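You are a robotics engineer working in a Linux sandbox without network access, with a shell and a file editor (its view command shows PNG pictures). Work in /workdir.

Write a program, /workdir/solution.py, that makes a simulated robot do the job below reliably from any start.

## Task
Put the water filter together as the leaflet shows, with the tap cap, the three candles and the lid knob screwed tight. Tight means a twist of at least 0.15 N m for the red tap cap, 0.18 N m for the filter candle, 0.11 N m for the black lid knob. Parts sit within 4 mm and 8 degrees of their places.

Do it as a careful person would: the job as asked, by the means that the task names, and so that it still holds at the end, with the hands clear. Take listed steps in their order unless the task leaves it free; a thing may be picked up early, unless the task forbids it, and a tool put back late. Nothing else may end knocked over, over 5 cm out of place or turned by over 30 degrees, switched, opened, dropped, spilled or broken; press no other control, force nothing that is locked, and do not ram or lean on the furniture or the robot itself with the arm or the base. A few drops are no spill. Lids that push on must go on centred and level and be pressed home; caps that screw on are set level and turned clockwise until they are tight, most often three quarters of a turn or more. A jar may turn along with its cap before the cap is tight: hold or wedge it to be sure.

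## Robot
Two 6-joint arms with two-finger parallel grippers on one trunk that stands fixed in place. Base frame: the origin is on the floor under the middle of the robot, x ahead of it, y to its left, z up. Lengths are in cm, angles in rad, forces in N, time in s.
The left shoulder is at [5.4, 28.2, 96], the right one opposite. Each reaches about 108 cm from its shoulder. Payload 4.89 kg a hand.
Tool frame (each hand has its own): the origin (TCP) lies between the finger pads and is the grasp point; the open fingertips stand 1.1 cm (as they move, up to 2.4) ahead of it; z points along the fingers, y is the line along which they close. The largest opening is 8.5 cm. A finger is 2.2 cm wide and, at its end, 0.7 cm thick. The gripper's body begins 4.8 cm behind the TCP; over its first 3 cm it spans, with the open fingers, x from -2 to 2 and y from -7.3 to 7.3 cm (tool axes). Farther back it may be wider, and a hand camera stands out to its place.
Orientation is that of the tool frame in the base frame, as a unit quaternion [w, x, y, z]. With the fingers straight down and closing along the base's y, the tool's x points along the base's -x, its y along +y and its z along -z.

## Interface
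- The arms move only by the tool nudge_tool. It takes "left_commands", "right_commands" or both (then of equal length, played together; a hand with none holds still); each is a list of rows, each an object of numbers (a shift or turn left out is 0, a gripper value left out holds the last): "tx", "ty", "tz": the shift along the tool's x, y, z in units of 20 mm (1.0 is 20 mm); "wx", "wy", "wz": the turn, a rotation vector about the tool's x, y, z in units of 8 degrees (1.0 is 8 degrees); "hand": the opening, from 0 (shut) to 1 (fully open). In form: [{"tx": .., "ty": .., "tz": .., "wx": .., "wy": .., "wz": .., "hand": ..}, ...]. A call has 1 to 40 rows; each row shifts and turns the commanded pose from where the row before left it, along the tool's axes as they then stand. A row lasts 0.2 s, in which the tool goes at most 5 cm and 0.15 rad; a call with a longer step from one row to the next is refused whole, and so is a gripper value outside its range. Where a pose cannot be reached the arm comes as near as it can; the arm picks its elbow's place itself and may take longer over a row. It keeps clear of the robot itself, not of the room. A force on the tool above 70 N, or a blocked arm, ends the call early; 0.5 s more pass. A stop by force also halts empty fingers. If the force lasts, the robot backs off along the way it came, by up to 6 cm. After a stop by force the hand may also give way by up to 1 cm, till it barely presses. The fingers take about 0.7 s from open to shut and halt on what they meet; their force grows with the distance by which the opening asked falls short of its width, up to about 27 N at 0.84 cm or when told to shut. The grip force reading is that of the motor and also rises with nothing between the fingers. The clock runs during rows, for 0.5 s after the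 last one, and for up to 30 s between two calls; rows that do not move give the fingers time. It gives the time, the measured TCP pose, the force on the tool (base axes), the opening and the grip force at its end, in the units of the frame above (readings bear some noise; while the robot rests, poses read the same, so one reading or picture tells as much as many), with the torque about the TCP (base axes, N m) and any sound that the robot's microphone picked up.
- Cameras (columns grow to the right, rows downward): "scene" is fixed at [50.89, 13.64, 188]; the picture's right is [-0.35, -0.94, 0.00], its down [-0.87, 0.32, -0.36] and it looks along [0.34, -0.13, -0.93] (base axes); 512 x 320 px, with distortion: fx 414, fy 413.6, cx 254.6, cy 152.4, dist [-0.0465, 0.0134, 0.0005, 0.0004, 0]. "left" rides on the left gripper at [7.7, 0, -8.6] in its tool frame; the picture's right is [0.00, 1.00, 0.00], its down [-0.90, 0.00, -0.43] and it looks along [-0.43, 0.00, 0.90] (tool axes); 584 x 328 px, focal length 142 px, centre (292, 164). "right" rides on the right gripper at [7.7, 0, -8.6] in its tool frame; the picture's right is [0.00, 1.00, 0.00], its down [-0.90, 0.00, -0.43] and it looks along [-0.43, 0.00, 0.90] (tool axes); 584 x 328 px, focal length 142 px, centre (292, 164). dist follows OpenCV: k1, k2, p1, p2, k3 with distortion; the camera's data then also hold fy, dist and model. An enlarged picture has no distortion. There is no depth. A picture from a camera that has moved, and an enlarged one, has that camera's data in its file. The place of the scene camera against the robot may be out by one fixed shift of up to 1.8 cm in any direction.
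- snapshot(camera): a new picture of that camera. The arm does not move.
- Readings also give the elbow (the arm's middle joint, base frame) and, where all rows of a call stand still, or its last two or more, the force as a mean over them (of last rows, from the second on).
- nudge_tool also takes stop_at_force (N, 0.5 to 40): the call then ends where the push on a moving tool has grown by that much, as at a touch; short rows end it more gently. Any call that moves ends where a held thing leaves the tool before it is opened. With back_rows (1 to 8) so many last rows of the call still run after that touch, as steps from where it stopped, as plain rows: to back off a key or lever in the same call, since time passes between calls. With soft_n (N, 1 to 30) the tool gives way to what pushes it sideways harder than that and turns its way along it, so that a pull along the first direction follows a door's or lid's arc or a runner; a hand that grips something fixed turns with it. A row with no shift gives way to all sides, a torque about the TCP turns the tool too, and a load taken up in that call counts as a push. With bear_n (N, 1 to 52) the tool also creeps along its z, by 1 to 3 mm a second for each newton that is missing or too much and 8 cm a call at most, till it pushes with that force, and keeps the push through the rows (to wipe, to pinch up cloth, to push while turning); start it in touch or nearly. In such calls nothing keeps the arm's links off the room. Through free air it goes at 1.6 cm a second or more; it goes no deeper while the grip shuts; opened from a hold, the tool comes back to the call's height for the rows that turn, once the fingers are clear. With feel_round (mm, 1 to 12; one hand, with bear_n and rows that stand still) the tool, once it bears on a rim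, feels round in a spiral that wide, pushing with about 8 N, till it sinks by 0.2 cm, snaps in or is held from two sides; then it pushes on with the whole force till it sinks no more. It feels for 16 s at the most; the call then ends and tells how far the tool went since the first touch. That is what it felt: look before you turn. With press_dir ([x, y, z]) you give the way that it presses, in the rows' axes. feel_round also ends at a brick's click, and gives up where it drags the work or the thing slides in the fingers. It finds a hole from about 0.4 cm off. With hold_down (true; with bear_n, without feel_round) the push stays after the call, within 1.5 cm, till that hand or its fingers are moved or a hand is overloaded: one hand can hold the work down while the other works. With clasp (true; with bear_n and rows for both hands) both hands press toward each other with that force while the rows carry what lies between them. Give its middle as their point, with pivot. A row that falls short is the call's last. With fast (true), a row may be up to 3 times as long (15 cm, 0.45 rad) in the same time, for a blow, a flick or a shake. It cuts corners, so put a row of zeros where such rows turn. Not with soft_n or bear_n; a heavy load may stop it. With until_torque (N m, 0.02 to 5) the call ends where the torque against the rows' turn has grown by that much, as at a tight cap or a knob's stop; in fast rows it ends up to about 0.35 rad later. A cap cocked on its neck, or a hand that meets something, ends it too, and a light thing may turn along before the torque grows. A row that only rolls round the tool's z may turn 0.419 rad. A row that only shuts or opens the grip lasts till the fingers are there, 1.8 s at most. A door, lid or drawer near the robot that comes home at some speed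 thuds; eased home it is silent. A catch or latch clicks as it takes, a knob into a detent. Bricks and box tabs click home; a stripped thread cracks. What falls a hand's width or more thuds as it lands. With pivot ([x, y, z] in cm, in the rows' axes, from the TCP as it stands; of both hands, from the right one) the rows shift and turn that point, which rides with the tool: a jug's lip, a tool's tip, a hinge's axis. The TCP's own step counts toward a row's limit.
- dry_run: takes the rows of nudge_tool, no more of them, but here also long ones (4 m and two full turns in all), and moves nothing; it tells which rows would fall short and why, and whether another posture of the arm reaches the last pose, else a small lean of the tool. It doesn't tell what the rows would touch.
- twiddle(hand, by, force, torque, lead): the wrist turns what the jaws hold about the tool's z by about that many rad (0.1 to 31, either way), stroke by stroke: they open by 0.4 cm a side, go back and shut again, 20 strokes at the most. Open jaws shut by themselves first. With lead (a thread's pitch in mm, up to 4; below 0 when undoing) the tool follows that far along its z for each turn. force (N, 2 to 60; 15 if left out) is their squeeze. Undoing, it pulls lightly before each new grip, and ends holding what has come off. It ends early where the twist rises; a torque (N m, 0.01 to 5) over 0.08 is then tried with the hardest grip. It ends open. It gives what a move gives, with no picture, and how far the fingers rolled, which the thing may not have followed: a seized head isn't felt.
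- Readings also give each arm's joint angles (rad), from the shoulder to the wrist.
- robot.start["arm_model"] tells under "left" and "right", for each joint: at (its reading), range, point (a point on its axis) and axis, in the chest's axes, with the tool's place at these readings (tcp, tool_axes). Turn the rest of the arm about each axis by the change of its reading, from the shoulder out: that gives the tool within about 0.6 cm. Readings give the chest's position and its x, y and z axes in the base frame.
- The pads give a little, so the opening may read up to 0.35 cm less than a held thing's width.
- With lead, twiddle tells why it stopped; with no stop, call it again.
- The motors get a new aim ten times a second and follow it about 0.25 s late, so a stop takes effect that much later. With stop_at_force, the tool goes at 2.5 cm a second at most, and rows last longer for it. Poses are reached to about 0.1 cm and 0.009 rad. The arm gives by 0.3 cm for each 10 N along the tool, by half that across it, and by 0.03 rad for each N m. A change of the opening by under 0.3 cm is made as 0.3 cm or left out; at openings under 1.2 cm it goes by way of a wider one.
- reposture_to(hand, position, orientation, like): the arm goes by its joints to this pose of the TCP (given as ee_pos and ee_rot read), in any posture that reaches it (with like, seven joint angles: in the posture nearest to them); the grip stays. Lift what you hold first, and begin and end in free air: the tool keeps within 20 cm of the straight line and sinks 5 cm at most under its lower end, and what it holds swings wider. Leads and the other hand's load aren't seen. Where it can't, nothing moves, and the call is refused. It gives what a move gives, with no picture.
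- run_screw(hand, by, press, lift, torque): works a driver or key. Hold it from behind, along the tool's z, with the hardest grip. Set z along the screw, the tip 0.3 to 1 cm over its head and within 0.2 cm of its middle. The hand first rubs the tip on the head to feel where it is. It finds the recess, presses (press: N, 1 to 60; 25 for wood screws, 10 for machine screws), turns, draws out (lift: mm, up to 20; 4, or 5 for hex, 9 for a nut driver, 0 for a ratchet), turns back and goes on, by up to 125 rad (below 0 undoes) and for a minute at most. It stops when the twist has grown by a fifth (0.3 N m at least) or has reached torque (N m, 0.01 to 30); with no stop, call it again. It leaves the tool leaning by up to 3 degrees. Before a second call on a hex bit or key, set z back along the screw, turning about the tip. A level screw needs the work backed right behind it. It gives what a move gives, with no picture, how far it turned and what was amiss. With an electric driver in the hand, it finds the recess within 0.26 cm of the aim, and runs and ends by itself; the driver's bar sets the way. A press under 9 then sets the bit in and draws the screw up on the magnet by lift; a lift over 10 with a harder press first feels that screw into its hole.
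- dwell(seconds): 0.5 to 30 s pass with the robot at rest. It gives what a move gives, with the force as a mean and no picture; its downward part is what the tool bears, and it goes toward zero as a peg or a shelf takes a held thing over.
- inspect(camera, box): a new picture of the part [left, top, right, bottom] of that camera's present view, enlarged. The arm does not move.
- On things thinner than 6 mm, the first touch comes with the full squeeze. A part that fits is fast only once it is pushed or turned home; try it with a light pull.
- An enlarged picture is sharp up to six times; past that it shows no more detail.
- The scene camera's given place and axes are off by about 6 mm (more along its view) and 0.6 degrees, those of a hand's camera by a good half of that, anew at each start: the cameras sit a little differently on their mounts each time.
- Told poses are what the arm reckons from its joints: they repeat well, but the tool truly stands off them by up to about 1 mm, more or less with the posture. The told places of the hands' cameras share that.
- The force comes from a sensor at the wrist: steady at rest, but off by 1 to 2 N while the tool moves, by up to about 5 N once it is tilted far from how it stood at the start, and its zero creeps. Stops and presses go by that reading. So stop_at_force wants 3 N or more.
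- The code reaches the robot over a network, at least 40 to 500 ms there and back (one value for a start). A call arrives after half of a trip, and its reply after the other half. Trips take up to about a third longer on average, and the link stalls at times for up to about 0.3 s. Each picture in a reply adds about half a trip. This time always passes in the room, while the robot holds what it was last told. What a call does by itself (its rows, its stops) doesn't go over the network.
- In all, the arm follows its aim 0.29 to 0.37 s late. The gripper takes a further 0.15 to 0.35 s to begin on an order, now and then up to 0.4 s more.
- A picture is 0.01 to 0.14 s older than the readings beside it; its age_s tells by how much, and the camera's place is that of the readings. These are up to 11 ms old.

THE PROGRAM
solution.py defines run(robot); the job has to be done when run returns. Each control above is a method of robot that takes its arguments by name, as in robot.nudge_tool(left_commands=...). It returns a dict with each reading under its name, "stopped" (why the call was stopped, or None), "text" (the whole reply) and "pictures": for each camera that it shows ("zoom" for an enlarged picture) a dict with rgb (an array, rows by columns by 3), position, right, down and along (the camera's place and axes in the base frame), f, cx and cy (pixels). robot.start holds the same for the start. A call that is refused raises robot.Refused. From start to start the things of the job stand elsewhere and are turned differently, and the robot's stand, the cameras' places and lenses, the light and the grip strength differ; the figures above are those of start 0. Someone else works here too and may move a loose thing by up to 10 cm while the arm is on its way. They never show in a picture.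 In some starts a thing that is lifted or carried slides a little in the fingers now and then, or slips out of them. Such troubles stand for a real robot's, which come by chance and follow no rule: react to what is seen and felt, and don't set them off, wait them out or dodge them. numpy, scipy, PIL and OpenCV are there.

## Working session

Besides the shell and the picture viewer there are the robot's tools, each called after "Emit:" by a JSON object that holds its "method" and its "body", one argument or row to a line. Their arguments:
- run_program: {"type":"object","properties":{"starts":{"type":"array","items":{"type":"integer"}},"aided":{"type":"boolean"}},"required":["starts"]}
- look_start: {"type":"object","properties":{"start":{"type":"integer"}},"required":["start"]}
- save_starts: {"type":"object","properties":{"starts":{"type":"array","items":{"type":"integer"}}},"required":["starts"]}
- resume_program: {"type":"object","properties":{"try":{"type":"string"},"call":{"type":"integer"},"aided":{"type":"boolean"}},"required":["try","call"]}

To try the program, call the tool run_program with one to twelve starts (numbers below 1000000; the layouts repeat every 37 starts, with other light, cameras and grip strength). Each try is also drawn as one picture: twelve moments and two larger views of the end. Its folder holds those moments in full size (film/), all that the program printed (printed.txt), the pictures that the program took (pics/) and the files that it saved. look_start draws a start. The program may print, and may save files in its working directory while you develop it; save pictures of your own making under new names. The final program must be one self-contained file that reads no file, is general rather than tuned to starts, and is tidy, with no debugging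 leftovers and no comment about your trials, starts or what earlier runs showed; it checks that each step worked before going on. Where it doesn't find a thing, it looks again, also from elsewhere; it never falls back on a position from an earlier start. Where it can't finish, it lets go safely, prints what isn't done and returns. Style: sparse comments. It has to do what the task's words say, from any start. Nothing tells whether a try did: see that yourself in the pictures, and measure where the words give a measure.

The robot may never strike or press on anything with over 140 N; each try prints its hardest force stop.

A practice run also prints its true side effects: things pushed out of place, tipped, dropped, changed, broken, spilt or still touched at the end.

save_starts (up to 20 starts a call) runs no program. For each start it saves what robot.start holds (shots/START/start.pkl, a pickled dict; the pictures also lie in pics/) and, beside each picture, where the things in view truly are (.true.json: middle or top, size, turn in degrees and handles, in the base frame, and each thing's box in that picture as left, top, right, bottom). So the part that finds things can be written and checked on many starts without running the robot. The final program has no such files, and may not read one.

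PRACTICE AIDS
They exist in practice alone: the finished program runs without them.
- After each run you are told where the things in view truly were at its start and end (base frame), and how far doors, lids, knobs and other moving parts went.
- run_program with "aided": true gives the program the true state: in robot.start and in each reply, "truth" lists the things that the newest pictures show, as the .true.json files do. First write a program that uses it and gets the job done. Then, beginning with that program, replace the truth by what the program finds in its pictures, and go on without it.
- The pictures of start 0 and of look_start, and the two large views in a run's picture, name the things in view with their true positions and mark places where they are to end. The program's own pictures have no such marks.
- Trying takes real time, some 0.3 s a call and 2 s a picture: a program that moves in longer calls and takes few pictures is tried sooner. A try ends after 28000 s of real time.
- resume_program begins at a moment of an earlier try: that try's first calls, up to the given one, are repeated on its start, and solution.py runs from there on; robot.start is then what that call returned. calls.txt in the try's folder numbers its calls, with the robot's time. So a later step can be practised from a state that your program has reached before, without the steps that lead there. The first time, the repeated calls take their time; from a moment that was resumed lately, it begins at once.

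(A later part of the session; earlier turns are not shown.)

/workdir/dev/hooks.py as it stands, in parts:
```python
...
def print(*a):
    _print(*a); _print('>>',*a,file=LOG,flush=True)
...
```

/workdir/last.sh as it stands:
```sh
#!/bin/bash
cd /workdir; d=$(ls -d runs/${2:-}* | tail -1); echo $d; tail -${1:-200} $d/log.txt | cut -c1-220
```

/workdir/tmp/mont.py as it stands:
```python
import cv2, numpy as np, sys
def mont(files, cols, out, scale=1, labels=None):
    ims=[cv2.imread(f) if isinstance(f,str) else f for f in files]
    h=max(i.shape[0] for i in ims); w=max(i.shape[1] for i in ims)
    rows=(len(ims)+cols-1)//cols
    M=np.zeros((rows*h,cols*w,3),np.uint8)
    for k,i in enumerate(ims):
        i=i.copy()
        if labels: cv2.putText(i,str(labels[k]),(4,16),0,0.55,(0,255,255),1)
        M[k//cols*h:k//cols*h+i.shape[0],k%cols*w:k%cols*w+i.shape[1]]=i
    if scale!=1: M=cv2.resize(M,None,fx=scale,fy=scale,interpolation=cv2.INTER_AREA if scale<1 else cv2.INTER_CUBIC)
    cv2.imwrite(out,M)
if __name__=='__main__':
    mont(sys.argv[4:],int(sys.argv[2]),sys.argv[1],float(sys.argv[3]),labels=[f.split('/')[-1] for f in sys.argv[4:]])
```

Emit:
{"method": "run_program", "body": {
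  "starts": [16,4,8,18]
}}

```text
start 16: the program ran to its end; ended at 1317 s after 618 calls; force stops 0; side effects: none; picture: runs/031_start16/film.png
truly, at the start (base frame, cm): steel lower tank middle [83.2, -2.9, 80.2], turned -86.0 degrees; orange valve pin middle [67.9, -1.6, 75.7], turned -71.0 degrees; mineral cartridge middle [73.5, -25.4, 77.4], turned -115.0 degrees; candle plate middle [100.8, 15.8, 75.6], turned -91.0 degrees; black washer middle [103.9, 29.3, 75.5], turned -118.0 degrees; black washer middle [98.1, 32.3, 75.5], turned -118.0 degrees; black washer middle [92.4, 35.3, 75.5], turned -118.0 degrees; yellow sealing ring middle [71.5, 36.4, 74.4], turned -89.0 degrees; clear upper tank middle [78.5, -41.9, 79.0], turned -87.0 degrees; blue sieve middle [93.3, -22.8, 74.9], turned -89.0 degrees; steel lid middle [74.9, 17.0, 76.1], turned -97.0 degrees; red tap cap middle [67.9, -18.3, 75.5], turned -113.0 degrees; filter candle middle [82.0, -16.8, 77.6], turned -86.0 degrees; filter candle middle [75.6, -17.9, 77.6], turned -102.0 degrees; filter candle middle [80.9, -26.8, 77.6], turned -100.0 degrees; black lid knob middle [92.4, -40.0, 75.2], turned -103.0 degrees
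truly, at the end (base frame, cm): steel lower tank middle [83.1, -2.9, 80.2], turned -87.0 degrees; orange valve pin middle [73.6, -3.4, 80.3], turned -76.0 degrees; mineral cartridge middle [85.7, -2.7, 80.8], turned -100.0 degrees; candle plate middle [85.5, -2.8, 87.3], turned -92.0 degrees; black washer middle [83.2, -6.2, 87.2], turned 171.0 degrees; black washer middle [89.4, -2.9, 87.2], turned -95.0 degrees; yellow sealing ring middle [85.4, -2.7, 87.4], turned 173.0 degrees; clear upper tank middle [85.4, -2.7, 92.9], turned -89.0 degrees; blue sieve middle [85.4, -2.7, 97.4], turned -74.0 degrees; steel lid middle [85.5, -2.6, 99.7], turned -116.0 degrees; red tap cap middle [73.7, -3.4, 81.0], turned -81.0 degrees; filter candle middle [83.6, 0.8, 91.1], turned -46.0 degrees; filter candle middle [89.4, -2.9, 91.1], turned -53.0 degrees; filter candle middle [83.3, -6.2, 91.1], turned -83.0 degrees; black lid knob middle [85.5, -2.6, 101.7], turned -21.0 degrees
The filter is put together.
real 1937 cpu 43

start 4: the program ran to its end; ended at 1472 s after 620 calls; force stops 0; side effects: none; picture: runs/031_start4/film.png
truly, at the start (base frame, cm): steel lower tank middle [83.3, -3.4, 80.2], turned -94.0 degrees; orange valve pin middle [67.2, -1.9, 75.7], turned -61.0 degrees; mineral cartridge middle [74.0, -26.0, 77.4], turned -97.0 degrees; candle plate middle [93.4, 17.9, 75.6], turned -109.0 degrees; black washer middle [96.7, 39.3, 75.5], turned -66.0 degrees; black washer middle [90.8, 36.6, 75.5], turned -66.0 degrees; black washer middle [84.8, 33.9, 75.5], turned -66.0 degrees; yellow sealing ring middle [70.3, 36.8, 74.4], turned -89.0 degrees; clear upper tank middle [75.9, -42.0, 79.0], turned -85.0 degrees; blue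 sieve middle [95.1, -23.0, 74.9], turned -86.0 degrees; steel lid middle [69.7, 15.8, 76.1], turned -92.0 degrees; red tap cap middle [64.4, -17.7, 75.5], turned -115.0 degrees; filter candle middle [82.8, -17.3, 77.6], turned -80.0 degrees; filter candle middle [75.3, -16.8, 77.6], turned -86.0 degrees; filter candle middle [81.0, -24.9, 77.6], turned -118.0 degrees; black lid knob middle [95.4, -40.0, 75.2], turned -123.0 degrees
truly, at the end (base frame, cm): steel lower tank middle [83.1, -3.4, 80.2], turned -95.0 degrees; orange valve pin middle [73.7, -2.6, 80.3], turned -63.0 degrees; mineral cartridge middle [85.7, -3.5, 80.8], turned -82.0 degrees; candle plate middle [85.7, -3.5, 87.3], turned -109.0 degrees; yellow sealing ring middle [85.6, -3.5, 87.4], turned 152.0 degrees; clear upper tank middle [85.7, -3.6, 92.9], turned -88.0 degrees; blue sieve middle [85.7, -3.7, 97.4], turned -73.0 degrees; steel lid middle [85.7, -3.6, 99.7], turned -110.0 degrees; red tap cap middle [73.8, -2.6, 81.0], turned -108.0 degrees; filter candle middle [82.7, -6.1, 91.1], turned -100.0 degrees; filter candle middle [89.5, -4.8, 91.1], turned -54.0 degrees; filter candle middle [85.0, 0.4, 91.1], turned -61.0 degrees; black lid knob middle [85.7, -3.6, 101.7], turned -32.0 degrees
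The filter is put together.
real 2010 cpu 43

start 8: the program ran to its end; ended at 1318 s after 620 calls; force stops 0; side effects: none; picture: runs/031_start8/film.png
truly, at the start (base frame, cm): steel lower tank middle [86.2, -3.3, 80.2], turned -88.0 degrees; orange valve pin middle [71.0, 0.1, 75.7], turned -70.0 degrees; mineral cartridge middle [68.1, -24.0, 77.4], turned -89.0 degrees; candle plate middle [100.0, 17.1, 75.6], turned -64.0 degrees; black washer middle [99.9, 33.8, 75.5], turned -90.0 degrees; black washer middle [93.4, 33.7, 75.5], turned -90.0 degrees; black washer middle [86.9, 33.7, 75.5], turned -90.0 degrees; yellow sealing ring middle [73.8, 38.3, 74.4], turned -94.0 degrees; clear upper tank middle [77.2, -42.4, 79.0], turned -84.0 degrees; blue sieve middle [93.6, -22.2, 74.9], turned -96.0 degrees; steel lid middle [78.2, 15.6, 76.1], turned -100.0 degrees; red tap cap middle [69.8, -16.2, 75.5], turned -118.0 degrees; filter candle middle [68.3, -4.7, 77.6], turned -102.0 degrees; filter candle middle [80.3, -17.7, 77.6], turned -85.0 degrees; filter candle middle [72.3, -30.3, 77.6], turned -94.0 degrees; black lid knob middle [90.7, -36.2, 75.2], turned -123.0 degrees
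truly, at the end (base frame, cm): steel lower tank middle [86.0, -3.4, 80.2], turned -88.0 degrees; orange valve pin middle [76.6, -3.8, 80.3], turned -85.0 degrees; mineral cartridge middle [88.6, -3.3, 80.8], turned -77.0 degrees; candle plate middle [88.4, -3.4, 87.3], turned -105.0 degrees; black washer middle [87.3, 0.5, 87.2], turned -167.0 degrees; black washer middle [85.5, -6.2, 87.2], turned 169.0 degrees; black washer middle [92.2, -4.4, 87.2], turned -108.0 degrees; yellow sealing ring middle [88.3, -3.4, 87.4], turned 147.0 degrees; clear upper tank middle [88.3, -3.4, 92.9], turned -115.0 degrees; blue sieve middle [88.2, -3.5, 97.4], turned -86.0 degrees; steel lid middle [88.2, -3.7, 99.7], turned -121.0 degrees; red tap cap middle [76.6, -3.8, 81.0], turned -43.0 degrees; filter candle middle [92.3, -4.4, 91.1], turned -78.0 degrees; filter candle middle [87.4, 0.5, 91.1], turned -36.0 degrees; filter candle middle [85.6, -6.2, 91.1], turned -14.0 degrees; black lid knob middle [88.2, -3.7, 101.7], turned -45.0 degrees
The filter is put together.
real 1951 cpu 43

start 18: the program ran to its end; ended at 1148 s after 567 calls; force stops 0; side effects: none; picture: runs/031_start18/film.png
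truly, at the start (base frame, cm): steel lower tank middle [81.3, -2.9, 80.2], turned -87.0 degrees; orange valve pin middle [69.2, -18.7, 75.7], turned -112.0 degrees; mineral cartridge middle [72.2, -24.6, 77.4], turned -65.0 degrees; candle plate middle [96.3, 18.3, 75.6], turned -96.0 degrees; black washer middle [101.9, 34.1, 75.5], turned -94.0 degrees; black washer middle [95.5, 34.5, 75.5], turned -94.0 degrees; black washer middle [89.0, 35.0, 75.5], turned -94.0 degrees; yellow sealing ring middle [72.8, 36.6, 74.4], turned -102.0 degrees; clear upper tank middle [73.7, -45.1, 79.0], turned -105.0 degrees; blue sieve middle [94.6, -22.5, 74.9], turned -89.0 degrees; steel lid middle [69.1, 16.8, 76.1], turned -95.0 degrees; red tap cap middle [64.6, -14.2, 75.5], turned -101.0 degrees; filter candle middle [76.4, -15.0, 77.6], turned -80.0 degrees; filter candle middle [82.2, -18.6, 77.6], turned -109.0 degrees; filter candle middle [78.8, -26.7, 77.6], turned -101.0 degrees; black lid knob middle [98.7, -37.4, 75.2], turned -76.0 degrees
truly, at the end (base frame, cm): steel lower tank middle [81.0, -3.0, 80.2], turned -87.0 degrees; orange valve pin middle [71.6, -3.4, 80.3], turned -69.0 degrees; mineral cartridge middle [83.6, -2.8, 80.8], turned -51.0 degrees; candle plate middle [83.4, -3.0, 87.3], turned -112.0 degrees; black washer middle [82.8, 0.9, 87.2], turned -174.0 degrees; black washer middle [80.3, -5.5, 87.2], turned -78.0 degrees; black washer middle [87.1, -4.6, 87.2], turned -110.0 degrees; yellow sealing ring middle [83.3, -2.9, 87.4], turned 139.0 degrees; clear upper tank middle [83.3, -3.1, 92.9], turned -94.0 degrees; blue sieve middle [83.3, -3.1, 97.4], turned -80.0 degrees; steel lid middle [69.1, 16.8, 76.1], turned -95.0 degrees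; red tap cap middle [71.6, -3.5, 81.0], turned -92.0 degrees; filter candle middle [87.1, -4.5, 91.1], turned -53.0 degrees; filter candle middle [82.8, 1.0, 91.1], turned -68.0 degrees; filter candle middle [80.2, -5.4, 91.1], turned -48.0 degrees; black lid knob middle [98.7, -37.4, 75.2], turned -76.0 degrees
   [523 nudge_tool] stopped in row 6 (right hand): the held thing left the tool; the commanded pose is now the measured one
Setback: stopped in row 6 (right hand): the held thing left the tool; the commanded pose is now the measured one.
Setback: cannot reach the lid.
Setback: cannot reach the lid.
Setback: cannot reach the lid.
Setback: cannot reach the lid.
Setback: cannot reach the lid.
Stopped: cannot reach the lid. Not done: lid, knob.
real 1465 cpu 42
```

```bash
cd /workdir && ./last.sh 60 031_start18; ls runs/031_start18/state*
```

```text
runs/031_start18
477 width 0.81 38.9
479 load ring [72.79 36.81 75.47] lean 0.1 0.88 0.66 [-0.03  0.05  0.05]
481 load ring [83.2  -2.89 96.14] lean 0.3 0.84 0.65 [-0.01 -0.02  0.02]
483 measure plate [83.29 -2.95 85.7 ] lean 0.0 0.74 0.47 [-0.04 -0.03 -0.  ]
485 over [-0.02  0.04  2.07]
486 down 4 [0.02 0.01 1.28]
489 measure ring [83.26 -2.94 86.91] lean 0.3 0.94 0.45 [-0.05 -0.   -0.09]
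489 seated ring [-0.03  0.01 -0.09] 0.31
== state 11_489 call 489 t 1018
492 measure plate [83.4  -2.98 85.7 ] lean 0.0 0.84 0.57 [ 0.11 -0.04 -0.  ]
492 plan upper tank 0.04 [-14.  -2.   0.] -1
494 measure upper tank [ 73.69 -45.06  74.  ] lean 0.0 0.64 0.90 [-0.03  0.02 -0.  ]
497 measure upper tank [ 73.71 -45.11  74.  ] lean 0.0 0.57 0.82 [ 0.02 -0.05 -0.  ]
498 width 0.36 35.8
500 load upper tank [ 73.7  -45.1   75.39] lean 0.3 0.61 0.79 [-0.04  0.01  0.09]
502 load upper tank [83.46 -2.89 96.18] lean 0.1 0.60 0.79 [ 0.01 -0.03  0.01]
504 measure plate [83.39 -3.   85.7 ] lean 0.0 0.68 0.68 [-0.01 -0.02 -0.  ]
506 over [ 0.04 -0.01  1.21]
507 down 4 [-0.06 -0.04 -0.05]
510 measure upper tank [83.34 -3.04 87.8 ] lean 0.2 0.59 0.40 [ 0.02  0.01 -0.08]
510 seated upper tank [-0.05 -0.03 -0.08] 0.21
== state 12_510 call 510 t 1059
512 measure upper tank [83.35 -3.08 87.88] lean 0.0 0.59 0.81 [-0.04 -0.08 -0.  ]
512 plan sieve 0.26 [ 4. 18.  5.] 0
514 around lid 0.54 0.34
514 around knob 0.78 1.00
515 measure sieve [ 94.61 -22.48  74.  ] lean 0.0 0.90 0.85 [-0.01  0.01 -0.  ]
519 measure sieve [ 94.6  -22.46  74.  ] lean 0.0 0.88 0.66 [-0.01  0.02 -0.  ]
520 width 1.60 39.4
522 load sieve [ 94.57 -22.46  75.43] lean 0.4 0.87 0.64 [-0.    0.04  0.04]
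>>    [523 nudge_tool] stopped in row 6 (right hand): the held thing left the tool; the commanded pose is now the measured one
>> Setback: stopped in row 6 (right hand): the held thing left the tool; the commanded pose is now the measured one.
528 found sieve [ 93.78 -21.22  74.  ] 0.95
530 measure upper tank [83.32 -3.09 87.88] lean 0.0 0.57 0.82 [-0.03 -0.01 -0.  ]
530 plan sieve 0.26 [ 5. 18.  5.] 0
532 around lid 0.52 0.37
532 around knob 0.78 1.00
533 measure sieve [ 93.77 -21.13  74.  ] lean 0.0 0.90 0.85 [-0.01  0.1  -0.  ]
537 measure sieve [ 93.79 -21.11  74.  ] lean 0.0 0.86 0.66 [ 0.02  0.02 -0.  ]
538 width 1.60 38.8
540 load sieve [ 93.75 -21.09  75.48] lean 0.3 0.87 0.63 [-0.    0.05  0.02]
542 load sieve [83.34 -3.06 99.94] lean 0.3 0.86 0.63 [ 0.03 -0.   -0.01]
544 measure upper tank [83.37 -3.09 87.88] lean 0.0 0.60 0.13 [ 0.05 -0.    0.  ]
546 over [0.   0.03 1.68]
547 down 4 [ 0.   -0.04 -0.06]
550 measure sieve [83.29 -3.17 96.49] lean 0.1 0.87 0.83 [-0.03 -0.03  0.01]
550 seated sieve [-0.03 -0.08  0.01] 0.07
== state 13_550 call 550 t 1116
553 measure sieve [83.24 -3.11 96.48] lean 0.0 0.93 1.00 [-0.08 -0.01  0.  ]
>> Setback: cannot reach the lid.
556 measure sieve [83.23 -3.12 96.48] lean 0.0 0.93 1.00 [-0.02 -0.01  0.  ]
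>> Setback: cannot reach the lid.
559 measure sieve [83.24 -3.1  96.48] lean 0.0 0.93 1.00 [0.01 0.01 0.  ]
>> Setback: cannot reach the lid.
562 measure sieve [83.23 -3.11 96.48] lean 0.0 0.92 1.00 [-0.01 -0.    0.  ]
>> Setback: cannot reach the lid.
565 measure sieve [83.24 -3.12 96.48] lean 0.0 0.93 1.00 [ 0.   -0.01  0.  ]
>> Setback: cannot reach the lid.
>> Stopped: cannot reach the lid. Not done: lid, knob.
>> real 1465 cpu 42
runs/031_start18/state_00_032.pkl
runs/031_start18/state_01_055.pkl
runs/031_start18/state_02_128.pkl
runs/031_start18/state_03_159.pkl
runs/031_start18/state_04_187.pkl
runs/031_start18/state_05_209.pkl
runs/031_start18/state_06_231.pkl
runs/031_start18/state_07_252.pkl
runs/031_start18/state_08_325.pkl
runs/031_start18/state_09_397.pkl
runs/031_start18/state_10_468.pkl
runs/031_start18/state_11_489.pkl
runs/031_start18/state_12_510.pkl
runs/031_start18/state_13_550.pkl
```

```bash
cd /workdir && for s in 16 4 8 18; do echo "== $s"; grep -E "stroke|measure (cap|candle|knob)" runs/031_start$s/log.txt | awk '/stroke/{ if ($3>=14 || $0 ~ /True/) print }' | cut -c1-90 | head -32; done
```

```text
== 16
114 stroke 14 89.70 [-3.3 -4.9  5.4] False 0.03 241.20
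116 stroke 15 89.87 [-4.3 -3.4  5.1] False 0.04 250.50
118 stroke 16 12.63 [-1.4  2.1  0. ] True -0.10 257.40
122 stroke 17 0.99 [0.7 0.9 1.4] True -0.09 262.60
310 stroke 14 89.26 [ 1.6 -2.1  4.1] False 0.02 609.80
312 stroke 15 89.84 [ 0.9 -1.6  4.2] False -0.01 619.50
314 stroke 16 13.65 [0.2 0.9 0.3] True -0.02 625.90
318 stroke 17 3.76 [-0.3  0.4  1.6] True -0.14 631.30
382 stroke 14 89.69 [-1.7 -0.5  4.2] False 0.03 784.00
384 stroke 15 89.94 [-0.6 -0.5  5.6] False 0.02 793.10
386 stroke 16 12.94 [ 0.8 -0.8  0.7] True -0.08 799.80
390 stroke 17 2.27 [0.2 0.3 0.3] True -0.04 805.30
453 stroke 14 89.31 [ 0.7 -4.1  3. ] False 0.01 959.70
455 stroke 15 89.78 [ 1.4 -4.2  3.8] False 0.04 969.20
457 stroke 16 12.74 [-0.7  0.9  0.5] True -0.14 975.60
461 stroke 17 2.96 [-0.2  0.9  1. ] True -0.12 980.80
610 stroke 14 89.35 [-0.3 -1.4  9.5] False -0.01 1292.00
612 stroke 15 87.71 [-0.5  1.1  0.6] True -0.09 1301.60
614 stroke 16 13.99 [0.3 0.5 0.4] True -0.05 1309.30
== 4
114 stroke 14 89.52 [-1.3 -2.   2.5] False 0.14 270.30
116 stroke 15 89.74 [-1.7 -1.4  2.5] False 0.14 280.10
118 stroke 16 25.44 [-1.  -0.4 -1.1] True -0.08 287.50
122 stroke 17 1.52 [-0.9 -0.2 -0.7] True -0.14 293.60
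311 stroke 14 89.70 [ 0.1 -2.2  2.7] False 0.06 682.90
313 stroke 15 89.94 [ 3.9 -1.3  2.7] False 0.07 692.70
315 stroke 16 19.29 [-2.1 -0.1  0.2] True -0.09 700.00
319 stroke 17 3.85 [-0.4  0.5 -0.2] True -0.13 706.60
383 stroke 14 89.65 [-1.8 -0.4  2.5] False 0.03 873.40
385 stroke 15 90.00 [-0.4  0.5  2.9] False 0.04 882.70
387 stroke 16 13.33 [-0.9  0.2 -0.5] True -0.08 889.20
391 stroke 17 2.53 [ 0.3  0.5 -0.8] True -0.06 895.30
454 stroke 14 89.61 [-1.6 -1.9  3.4] False 0.04 1060.90
456 stroke 15 90.09 [-0.8  0.1  3.5] False 0.03 1070.80
458 stroke 16 14.53 [-0.1  0.  -0.6] True -0.07 1077.00
462 stroke 17 1.13 [-0.4 -0.1 -0.8] True -0.11 1083.50
612 stroke 14 89.61 [-0.6 -3.1  9.6] False 0.06 1444.80
614 stroke 15 79.77 [-1.3 -0.5 -0.4] True -0.04 1455.10
616 stroke 16 9.78 [-0.8  0.5 -0.6] True -0.10 1462.90
== 8
115 stroke 14 89.24 [ 0.4 -1.1  4. ] False -0.01 244.60
117 stroke 15 89.56 [-0.6 -2.2  3.7] False 0.03 254.30
119 stroke 16 20.55 [ 0.  -0.1  0.9] True -0.06 261.20
123 stroke 17 0.70 [ 2.3 -1.2  0.5] True -0.06 266.30
312 stroke 14 89.39 [-0.8  0.3  4.6] False 0.06 608.10
314 stroke 15 89.81 [6.6 0.4 5. ] False 0.03 617.40
316 stroke 16 24.50 [5.8 2.  0.4] True -0.29 624.90
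320 stroke 17 4.10 [ 1.7 -0.3 -0.3] True -0.02 631.50
384 stroke 14 89.57 [-0.3 -0.1  2.6] False 0.03 783.70
386 stroke 15 90.07 [ 2.1 -0.8  2.9] False 0.03 792.60
388 stroke 16 17.96 [ 0.8 -0.4 -0.8] True -0.09 799.00
392 stroke 17 2.17 [ 1.  -0.8  0. ] True -0.08 804.50
455 stroke 14 89.60 [0.2 2.5 3.9] False 0.05 960.50
457 stroke 15 89.98 [1.9 1.7 3.1] False 0.09 970.00
459 stroke 16 17.10 [-0.1 -1.9  1.1] True -0.07 976.60
463 stroke 17 3.49 [2.4 0.  0.6] True -0.01 982.30
612 stroke 14 89.19 [1.5 2.  9.4] False 0.09 1293.60
614 stroke 15 89.69 [-0.5  1.   2.7] True 0.03 1303.50
616 stroke 16 6.53 [ 1.  -0.8  1.1] True 0.01 1310.30
== 18
117 stroke 14 89.74 [ 0.5 -1.5  6. ] False 0.05 244.90
119 stroke 15 89.94 [-0.2 -1.7  8. ] False 0.08 254.10
121 stroke 16 35.30 [ 0.4 -1.7  1.4] True 0.04 261.10
125 stroke 17 0.30 [ 0.9 -0.6  0.4] True -0.04 266.60
314 stroke 14 89.66 [1.8 0.8 5.4] False 0.10 608.00
316 stroke 15 90.12 [ 5.1 -0.1  4.3] False 0.07 617.20
318 stroke 16 23.68 [-0.9 -0.7  1.3] True 0.02 624.20
322 stroke 17 3.35 [-0.3  0.4  0.4] True -0.06 629.50
386 stroke 14 89.09 [ 3.3 -1.2  4.3] False 0.07 784.30
388 stroke 15 89.56 [2.5 0.9 3.7] False 0.04 793.50
390 stroke 16 17.93 [ 0.3 -0.6  0.5] True 0.02 800.50
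394 stroke 17 2.43 [-0.4 -0.7  0.9] True -0.02 806.00
457 stroke 14 89.67 [1.6 0.6 3.6] False 0.09 956.50
459 stroke 15 90.02 [4.7 1.7 3.9] False 0.11 965.50
461 stroke 16 8.50 [0.8 0.2 0.4] True 0.04 972.00
465 stroke 17 2.77 [-1.3  0.5  1.5] True -0.08 977.10
```

```bash
cd /workdir && head -40 runs/031_start18/log.txt | cut -c1-200; ls runs/031_start18/pics | head -12; grep -h "found" runs/02[78]_*/log.txt runs/031_*/log.txt | awk '{k=$3; if(k=="upper")k="upper"; v=$NF; if(!(k in lo)||v<lo[k])lo[k]=v; if(v>hi[k])hi[k]=v} END{for(k in lo)print k,lo[k],hi[k]}'
```

```text
6 found tank [83.85 -2.66 74.  ] 0.70
6 found sieve [ 94.82 -22.33  74.  ] 0.94
6 found upper tank [ 74.   -45.01  74.  ] 0.63
6 found lid [112.11 -39.22  74.  ] 0.47
6 found cartridge [ 72.47 -24.57  74.  ] 0.72
6 found cap [ 64.82 -14.25  74.  ] 0.84
6 found pin [ 69.41 -18.71  74.  ] 0.71
6 found candle [ 79.06 -26.67  74.  ] 0.71
6 found candle [ 82.39 -18.59  74.  ] 0.70
6 found candle [ 76.51 -15.03  74.  ] 0.69
6 found knob [ 98.99 -37.29  74.  ] 0.73
11 found plate [96.25 18.47 74.  ] 0.96
11 found ring [72.75 36.89 74.  ] 0.97
11 found washer [95.35 34.69 75.3 ] 0.65
11 found washer [88.84 35.14 75.3 ] 0.62
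11 found washer [101.88  34.26  75.3 ] 0.61
19 calibrate plate [-0.07 -0.19  0.01] [96.27 18.36 74.05] [0.88 0.82 0.85 0.84]
19 again ring [72.83 36.63 74.  ]
19 again washer [95.41 34.35 75.3 ]
19 again washer [88.91 34.82 75.3 ]
19 again washer [101.94  33.9   75.3 ]
28 calibrate sieve [ 0.12  0.14 -0.04] [ 94.62 -22.49  73.99] [0.91 0.84 0.9  0.93]
28 again tank [83.74 -2.81 74.  ]
28 again upper tank [ 73.71 -45.09  74.  ]
28 again lid [111.82 -39.47  74.  ]
28 again cartridge [ 72.26 -24.61  74.  ]
28 again cap [ 64.68 -14.24  74.  ]
28 again pin [ 69.25 -18.73  74.  ]
28 again candle [ 78.86 -26.74  74.  ]
28 again candle [ 82.22 -18.68  74.  ]
28 again candle [ 76.36 -15.09  74.  ]
28 again knob [ 98.71 -37.48  74.  ]
30 filter tank [83.74 -2.81 74.  ] [(0.61, array([83.7 , -2.81, 74.  ])), (0.16, array([89.13, 13.  , 74.  ])), (0.1, array([80.41,  0.41, 74.  ])), (0.09, array([79.54, -0.33, 74.  ]))]
31 measure tank [83.72 -2.8  74.  ] lean 0.0 0.72 1.00 [ 0.02  0.01 -0.  ]
== state 00_032 call 32 t 63
34 measure tap [71.78 -3.33 78.1 ] lean 0.0 0.84 1.00 [-0.04 -0.01 -0.  ]
34 plan pin 1.58 [-21.  20.   0.] 0
36 around cartridge 0.59 0.53
36 around cap 0.91 1.00
36 around candle 0.52 0.25
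000_left.json
000_left.png
000_right.json
000_right.png
000_scene.json
000_scene.png
005_zoom.json
005_zoom.png
006_zoom.json
006_zoom.png
007_zoom.json
007_zoom.png
sieve 0.92 0.95
cap 0.70 0.88
washer 0.51 0.67
lid 0.45 0.90
cartridge 0.61 0.98
tank 0.63 0.77
plate 0.93 0.97
ring 0.94 0.98
upper 0.53 0.71
candle 0.50 0.78
pin 0.62 0.82
knob 0.58 0.77
```

```bash
cd /workdir && grep -H "found lid" runs/02[78]_*/log.txt runs/031_*/log.txt | sed 's/runs.//;s/.log.txt//' ; python3 tmp/mont.py tmp/m.png 2 1.2 runs/031_start18/pics/005_zoom.png runs/031_start18/pics/006_zoom.png
```

```text
027_start14:11 found lid [74.17 17.88 74.  ] 0.84
027_start2:11 found lid [71.76 15.77 74.  ] 0.83
027_start3:11 found lid [70.05 17.88 74.  ] 0.77
027_start4:11 found lid [69.79 15.66 74.  ] 0.81
027_start5:11 found lid [77.84 16.27 74.  ] 0.90
027_start6:11 found lid [70.72 15.81 74.  ] 0.83
027_start7:11 found lid [69.87 17.89 74.  ] 0.77
027_start8:11 found lid [78.19 15.14 74.  ] 0.89
028_start10:11 found lid [70.33 16.85 74.  ] 0.79
028_start11:11 found lid [73.78 16.89 74.  ] 0.84
028_start12:11 found lid [70.27 15.42 74.  ] 0.86
028_start13:11 found lid [72.74 16.71 74.  ] 0.85
028_start15:11 found lid [76.69 17.8  74.  ] 0.87
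028_start16:11 found lid [74.6  17.64 74.  ] 0.87
028_start17:11 found lid [68.97 17.47 74.  ] 0.77
028_start18:6 found lid [111.92 -52.72  74.  ] 0.45
028_start19:11 found lid [71.58 16.23 74.  ] 0.84
028_start4:11 found lid [69.79 15.67 74.  ] 0.82
028_start8:11 found lid [78.19 15.11 74.  ] 0.89
028_start9:11 found lid [68.55 16.8  74.  ] 0.74
031_start16:11 found lid [74.56 17.65 74.  ] 0.88
031_start18:6 found lid [112.11 -39.22  74.  ] 0.47
031_start4:11 found lid [69.81 15.68 74.  ] 0.81
031_start8:11 found lid [78.19 15.11 74.  ] 0.90
```

View /workdir/tmp/m.png

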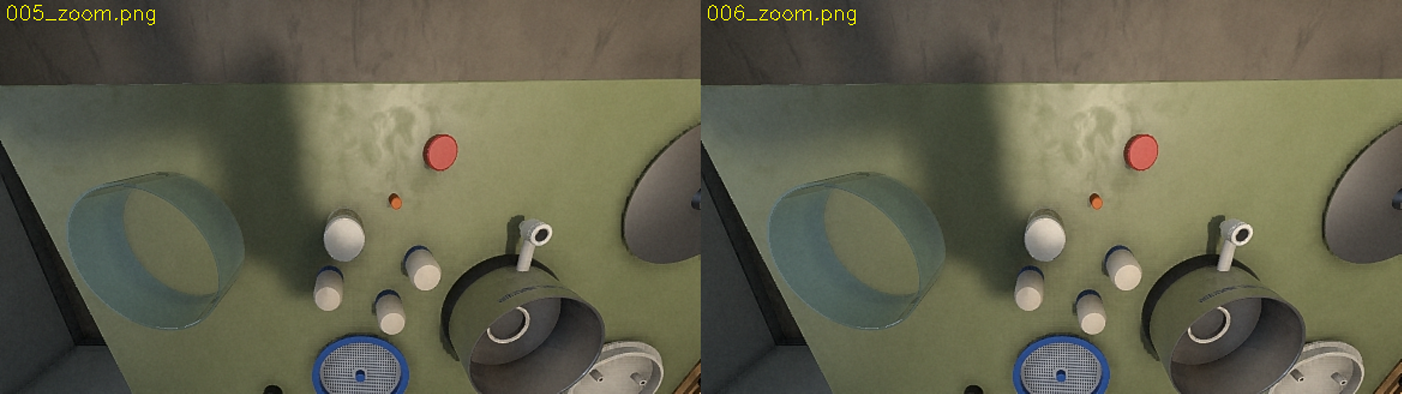

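```bash
cd /workdir && ls runs/031_start18/film; python3 -c "
from PIL import Image
im=Image.open('runs/031_start18/film.png'); print(im.size)"
```

```text
00_0s.png
01_52s.png
02_92s.png
03_131s.png
04_196s.png
05_274s.png
06_383s.png
07_534s.png
08_738s.png
09_866s.png
10_1018s.png
11_1148s.png
(1280, 1000)
```

View /workdir/runs/031_start18/film.png

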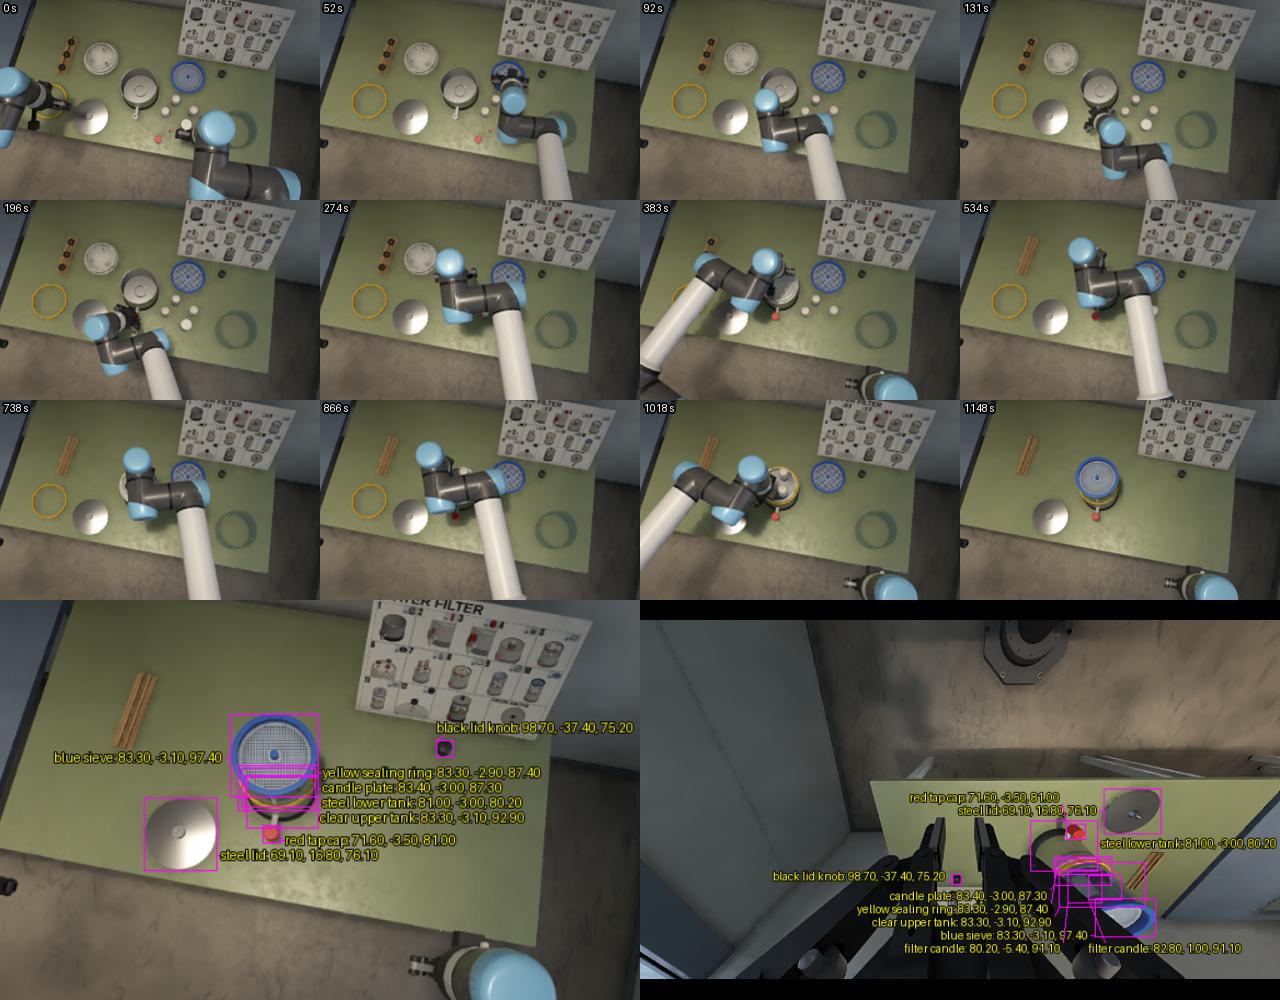

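```bash
cd /workdir && ls runs | head -12; ls tmp | head -80 | tr '\n' ' '; ls runs/001*/pics runs/002*/pics | tr '\n' ' '
```

```text
002_start1
003_start0
004_start0
005_start2
006_start14
007_start14
008_start0
008_start1
008_start11
008_start12
008_start13
008_start16
dims.pkl log.txt m.png m1.png m2.png mont.py src_026 src_030 stats.py t.py runs/002_start1/pics: 000_left.json 000_left.png 000_right.json 000_right.png 000_scene.json 000_scene.png ls: cannot access 'runs/001*/pics': No such file or directory
```

```bash
cd /workdir && for d in 002_start1 003_start0 004_start0; do echo $d; ls runs/$d runs/$d/pics | tr '\n' ' '; done; ls; python3 - <<'E'
from PIL import Image
im=Image.open('/workdir/start0/pics/000_scene.png'); print(im.size)
E
```

```text
002_start1
runs/002_start1: pics  runs/002_start1/pics: 000_left.json 000_left.png 000_right.json 000_right.png 000_scene.json 000_scene.png 003_start0
runs/003_start0: calls.txt film film.png pics printed.txt solution.py  runs/003_start0/pics: 000_left.json 000_left.png 000_right.json 000_right.png 000_scene.json 000_scene.png 001_zoom.json 001_zoom.png 002_zoom.json 002_zoom.png 003_zoom.json 003_zoom.png 004_zoom.json 004_zoom.png 005_zoom.json 005_zoom.png 006_zoom.json 006_zoom.png 007_zoom.json 007_zoom.png 008_zoom.json 008_zoom.png 009_zoom.json 009_zoom.png 010_zoom.json 010_zoom.png 012_zoom.json 012_zoom.png 013_zoom.json 013_zoom.png 004_start0
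runs/004_start0: calls.txt candle_side.pkl candle_side.png cap_side.pkl cap_side.png cart_side.pkl cart_side.png clear.pkl clear.png film film.png knob.pkl knob.png lid_side.pkl lid_side.png pics pin_side.pkl pin_side.png plate_2.pkl plate_2.png plate_side.pkl plate_side.png printed.txt rack_2.pkl rack_2.png rack_side.pkl rack_side.png ring_2.pkl ring_2.png ring_side.pkl ring_side.png sieve.pkl sieve.png solution.py tank_side.pkl tank_side.png tank_top.pkl tank_top.png tap_side.pkl tap_side.png tap_side2.pkl tap_side2.png tap_top.pkl tap_top.png  runs/004_start0/pics: 000_left.json 000_left.png 000_right.json 000_right.png 000_scene.json 000_scene.png 007_zoom.json 007_zoom.png 008_zoom.json 008_zoom.png 009_zoom.json 009_zoom.png 010_zoom.json 010_zoom.png 011_zoom.json 011_zoom.png 015_zoom.json 015_zoom.png 016_zoom.json 016_zoom.png 017_zoom.json 017_zoom.png 022_zoom.json 022_zoom.png 023_zoom.json 023_zoom.png 025_zoom.json 025_zoom.png 026_zoom.json 026_zoom.png 027_zoom.json 027_zoom.png 028_zoom.json 028_zoom.png 032_zoom.json 032_zoom.png 035_zoom.json 035_zoom.png 039_zoom.json 039_zoom.png 040_zoom.json 040_zoom.png 041_zoom.json 041_zoom.png 042_right.json 042_right.png __pycache__
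build.sh
dev
last.sh
pics
runs
shots
solution.py
src
start0
tmp
(512, 320)
```

```bash
cd /workdir && python3 tmp/mont.py tmp/m.png 3 1 runs/003_start0/pics/00[1-9]_zoom.png
```

```text
(no output)
```

View /workdir/tmp/m.png

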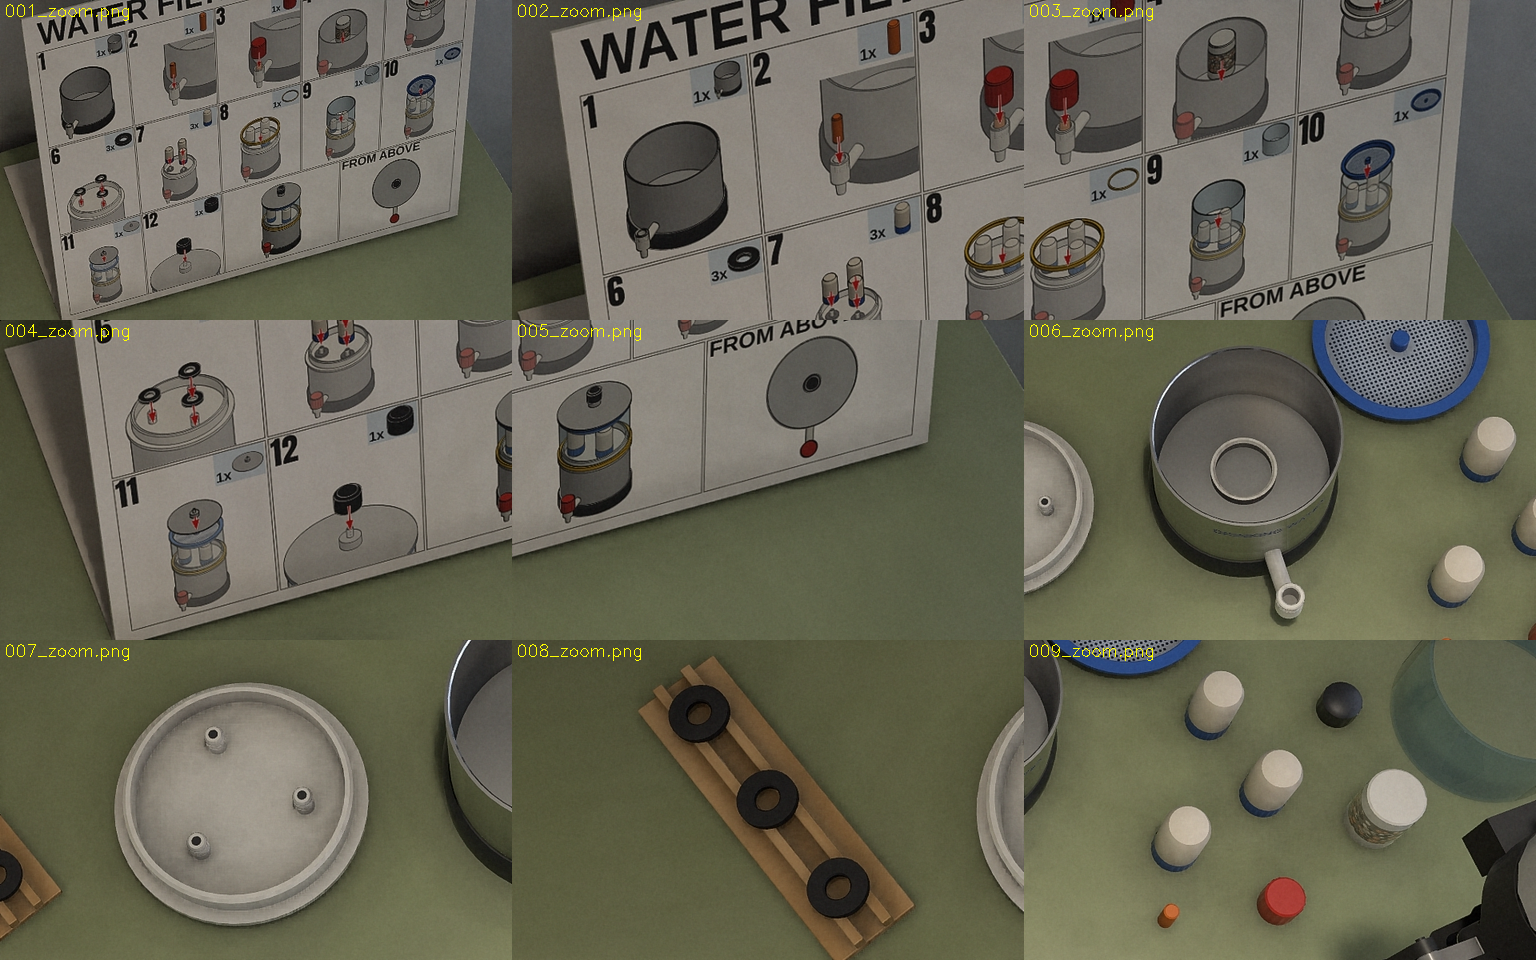

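```bash
cd /workdir && for s in 18 4; do awk '/state 07/{p=1} /state 10/{p=0} p' runs/031_start$s/log.txt | grep -E "plan|measure (candle|stud|plate)|load|down" | cut -c1-110 | head -44; echo; done
```

```text
255 measure plate [83.63 -2.98 85.7 ] lean 0.0 0.79 1.00 [ 0.1  -0.09 -0.  ]
256 measure stud [87.59 -2.81 87.  ] lean 0.0 0.83 0.93 [-0.03  0.01  0.  ]
256 plan candle 0.76 [11. 67. 10.] 0
260 measure candle [ 76.35 -15.05  74.  ] lean 0.0 0.83 1.00 [-0.02  0.04 -0.  ]
263 measure candle [ 76.31 -15.06  74.  ] lean 0.0 0.78 1.00 [-0.04 -0.01 -0.  ]
266 load candle [ 76.38 -15.07  75.47] lean 0.2 0.72 0.89 [0.02 0.03 0.02]
268 load candle [87.52 -2.72 91.91] lean 0.2 0.68 0.89 [-0.    0.01 -0.01]
270 measure stud [87.58 -2.84 87.  ] lean 0.0 0.74 0.56 [-0.01 -0.03  0.  ]
273 down 4 [-0.    0.01  0.74]
276 measure candle [87.56 -2.82 88.21] lean 0.0 0.83 1.00 [-0.06 -0.01  0.03]
280 measure candle [87.56 -2.96 88.17] lean 0.0 0.80 1.00 [ 0.   -0.08  0.05]
288 measure candle [87.38 -2.98 88.01] lean 0.0 0.82 1.00 [-0.1  -0.05 -0.04]
296 measure candle [87.4  -3.05 87.84] lean 0.0 0.83 1.00 [-0.06 -0.01 -0.05]
304 measure candle [87.36 -3.16 87.69] lean 0.0 0.80 1.00 [-0.05 -0.13 -0.08]
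312 measure candle [87.38 -3.31 87.53] lean 0.0 0.77 1.00 [ 0.08 -0.15  0.03]
320 measure candle [87.3  -3.63 87.46] lean 0.0 0.80 1.00 [-0.05 -0.29  0.08]
325 measure candle [87.31 -3.8  87.44] lean 0.0 0.89 1.00 [-0.01 -0.08 -0.06]
327 measure plate [83.47 -2.81 85.7 ] lean 0.0 0.79 0.92 [-0.16  0.17 -0.  ]
328 measure stud [80.66 -5.66 87.  ] lean 0.0 0.75 0.91 [-0.93  0.68  0.  ]
328 plan candle 0.15 [ 1. 67.  0.] 0
331 measure candle [ 78.82 -26.73  74.  ] lean 0.0 0.78 1.00 [-0.03  0.01 -0.  ]
335 measure candle [ 78.8  -26.72  74.  ] lean 0.0 0.78 1.00 [-0.03  0.01 -0.  ]
338 load candle [ 78.8  -26.73  75.45] lean 0.2 0.76 0.90 [0.   0.02 0.03]
340 load candle [80.69 -5.63 91.98] lean 0.2 0.77 0.90 [-0.02  0.01  0.03]
342 measure stud [80.63 -5.72 87.  ] lean 0.0 0.57 0.18 [-0.02 -0.05  0.  ]
345 down 4 [ 0.03 -0.    0.79]
348 measure candle [80.59 -5.7  88.22] lean 0.0 0.81 1.00 [-0.05  0.03 -0.03]
352 measure candle [80.56 -5.74 88.13] lean 0.0 0.80 1.00 [-0.01 -0.01 -0.09]
360 measure candle [80.52 -5.77 87.99] lean 0.0 0.78 1.00 [-0.   -0.04 -0.06]
368 measure candle [80.54 -5.77 87.85] lean 0.0 0.80 1.00 [-0.08 -0.03  0.04]
376 measure candle [80.49 -5.72 87.71] lean 0.0 0.77 1.00 [0.04 0.15 0.05]
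384 measure candle [80.46 -5.68 87.55] lean 0.0 0.79 1.00 [-0.07  0.05  0.03]
392 measure candle [80.41 -5.54 87.45] lean 0.0 0.75 0.99 [-0.07 -0.02  0.02]
397 measure candle [80.36 -5.43 87.46] lean 0.0 0.84 1.00 [-0.01  0.01 -0.04]
399 measure plate [83.59 -3.01 85.7 ] lean 0.0 0.79 0.91 [ 0.12 -0.21 -0.  ]
400 measure stud [83.08  0.96 87.  ] lean 0.0 0.92 0.95 [0.55 0.18 0.  ]
400 plan candle 0.54 [27. 70.  5.] 0
403 measure candle [ 82.17 -18.67  74.  ] lean 0.0 0.82 1.00 [-0.05  0.01 -0.  ]
406 measure candle [ 82.16 -18.65  74.  ] lean 0.0 0.77 1.00 [-0.01  0.02 -0.  ]
409 load candle [ 82.14 -18.69  75.42] lean 0.4 0.75 0.89 [-0.02  0.02  0.05]
411 load candle [83.16  1.02 91.91] lean 0.3 0.72 0.90 [-0.03  0.01  0.04]
413 measure stud [83.09  0.91 87.  ] lean 0.0 0.64 0.42 [ 0.   -0.05  0.  ]
416 down 4 [-0.03  0.03  0.8 ]
419 measure candle [83.07  0.94 88.22] lean 0.0 0.76 1.00 [ 0.01  0.05 -0.03]

253 measure plate [85.8  -3.58 85.7 ] lean 0.0 0.82 1.00 [ 0.17 -0.09 -0.  ]
254 measure stud [89.78 -3.88 87.  ] lean 0.0 0.84 0.94 [ 0.01 -0.03  0.  ]
254 plan candle 1.01 [ 9. 66. 15.] 0
257 measure candle [ 75.32 -16.87  74.  ] lean 0.0 0.80 1.00 [-0.01  0.07 -0.  ]
260 measure candle [ 75.33 -16.84  74.  ] lean 0.0 0.80 1.00 [ 0.01  0.03 -0.  ]
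263 load candle [ 75.3  -16.79  75.44] lean 0.5 0.74 0.87 [-0.01 -0.02  0.03]
265 load candle [89.79 -3.78 92.01] lean 0.2 0.70 0.86 [-0.01  0.    0.04]
267 measure stud [89.75 -3.86 87.  ] lean 0.0 0.81 0.80 [-0.02  0.02  0.  ]
270 down 4 [-0.01 -0.05  0.79]
273 measure candle [89.71 -3.91 88.2 ] lean 0.0 0.83 1.00 [-0.06  0.03 -0.08]
277 measure candle [89.66 -3.94 88.16] lean 0.0 0.79 1.00 [-0.04 -0.06  0.03]
285 measure candle [89.56 -3.89 88.02] lean 0.0 0.80 1.00 [-0.13  0.05  0.04]
293 measure candle [89.52 -3.98 87.87] lean 0.0 0.82 1.00 [-0.   -0.13 -0.09]
301 measure candle [89.46 -4.12 87.72] lean 0.0 0.80 1.00 [-0.05 -0.15 -0.  ]
309 measure candle [89.45 -4.17 87.57] lean 0.0 0.81 1.00 [-0.05 -0.05  0.02]
317 measure candle [89.43 -4.4  87.49] lean 0.0 0.77 1.00 [-0.   -0.25  0.05]
322 measure candle [89.46 -4.45 87.47] lean 0.0 0.87 1.00 [ 0.01  0.03 -0.03]
324 measure plate [85.61 -3.48 85.7 ] lean 0.0 0.80 0.92 [-0.19  0.1  -0.  ]
325 measure stud [84.54  0.38 87.  ] lean 0.0 0.89 0.95 [0.68 0.25 0.  ]
325 plan candle 0.71 [ 3. 70.  5.] 0
328 measure candle [ 81.04 -24.97  74.  ] lean 0.0 0.75 1.00 [-0.01  0.07 -0.  ]
332 measure candle [ 81.06 -24.94  74.  ] lean 0.0 0.75 1.00 [ 0.01  0.03 -0.  ]
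335 load candle [ 81.08 -25.    75.45] lean 0.3 0.71 0.89 [-0.03  0.02  0.06]
337 load candle [84.48  0.47 91.89] lean 0.2 0.73 0.89 [-0.03  0.01  0.05]
339 measure stud [84.51  0.48 87.  ] lean 0.0 0.65 0.29 [-0.02  0.1   0.  ]
342 down 4 [0.03 0.01 0.82]
345 measure candle [84.59  0.45 88.21] lean 0.0 0.79 1.00 [ 0.03  0.04 -0.04]
349 measure candle [84.51  0.45 88.16] lean 0.0 0.79 1.00 [-0.01  0.09 -0.01]
357 measure candle [84.54  0.38 88.01] lean 0.0 0.78 1.00 [-0.03 -0.09  0.05]
365 measure candle [84.56  0.42 87.87] lean 0.0 0.81 1.00 [-0.02  0.04 -0.05]
373 measure candle [84.55  0.43 87.68] lean 0.0 0.82 1.00 [ 0.03 -0.   -0.07]
381 measure candle [84.6   0.39 87.58] lean 0.0 0.80 1.00 [ 0.04 -0.03  0.03]
389 measure candle [84.62  0.33 87.44] lean 0.0 0.77 1.00 [ 0.02 -0.15 -0.12]
394 measure candle [84.69  0.3  87.44] lean 0.0 0.87 1.00 [ 0.02  0.01 -0.06]
396 measure plate [85.57 -3.64 85.7 ] lean 0.0 0.78 0.83 [-0.03 -0.16 -0.  ]
397 measure stud [82.6  -6.31 87.  ] lean 0.0 0.84 0.91 [-0.17  0.18  0.  ]
397 plan candle 0.48 [68. 56.  0.] 0
400 measure candle [ 82.82 -17.28  74.  ] lean 0.0 0.84 1.00 [-0.03  0.1  -0.  ]
403 measure candle [ 82.79 -17.27  74.  ] lean 0.0 0.87 1.00 [-0.03  0.   -0.  ]
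406 load candle [ 82.83 -17.28  75.44] lean 0.2 0.78 0.90 [-0.02  0.01  0.06]
408 load candle [82.56 -6.25 91.9 ] lean 0.2 0.77 0.91 [-0.04  0.01  0.07]
410 measure stud [82.56 -6.33 87.  ] lean 0.0 0.61 0.18 [-0.04 -0.02  0.  ]
413 down 4 [0.06 0.02 0.83]
416 measure candle [82.68 -6.3  88.21] lean 0.0 0.79 1.00 [ 0.01 -0.03 -0.05]
```

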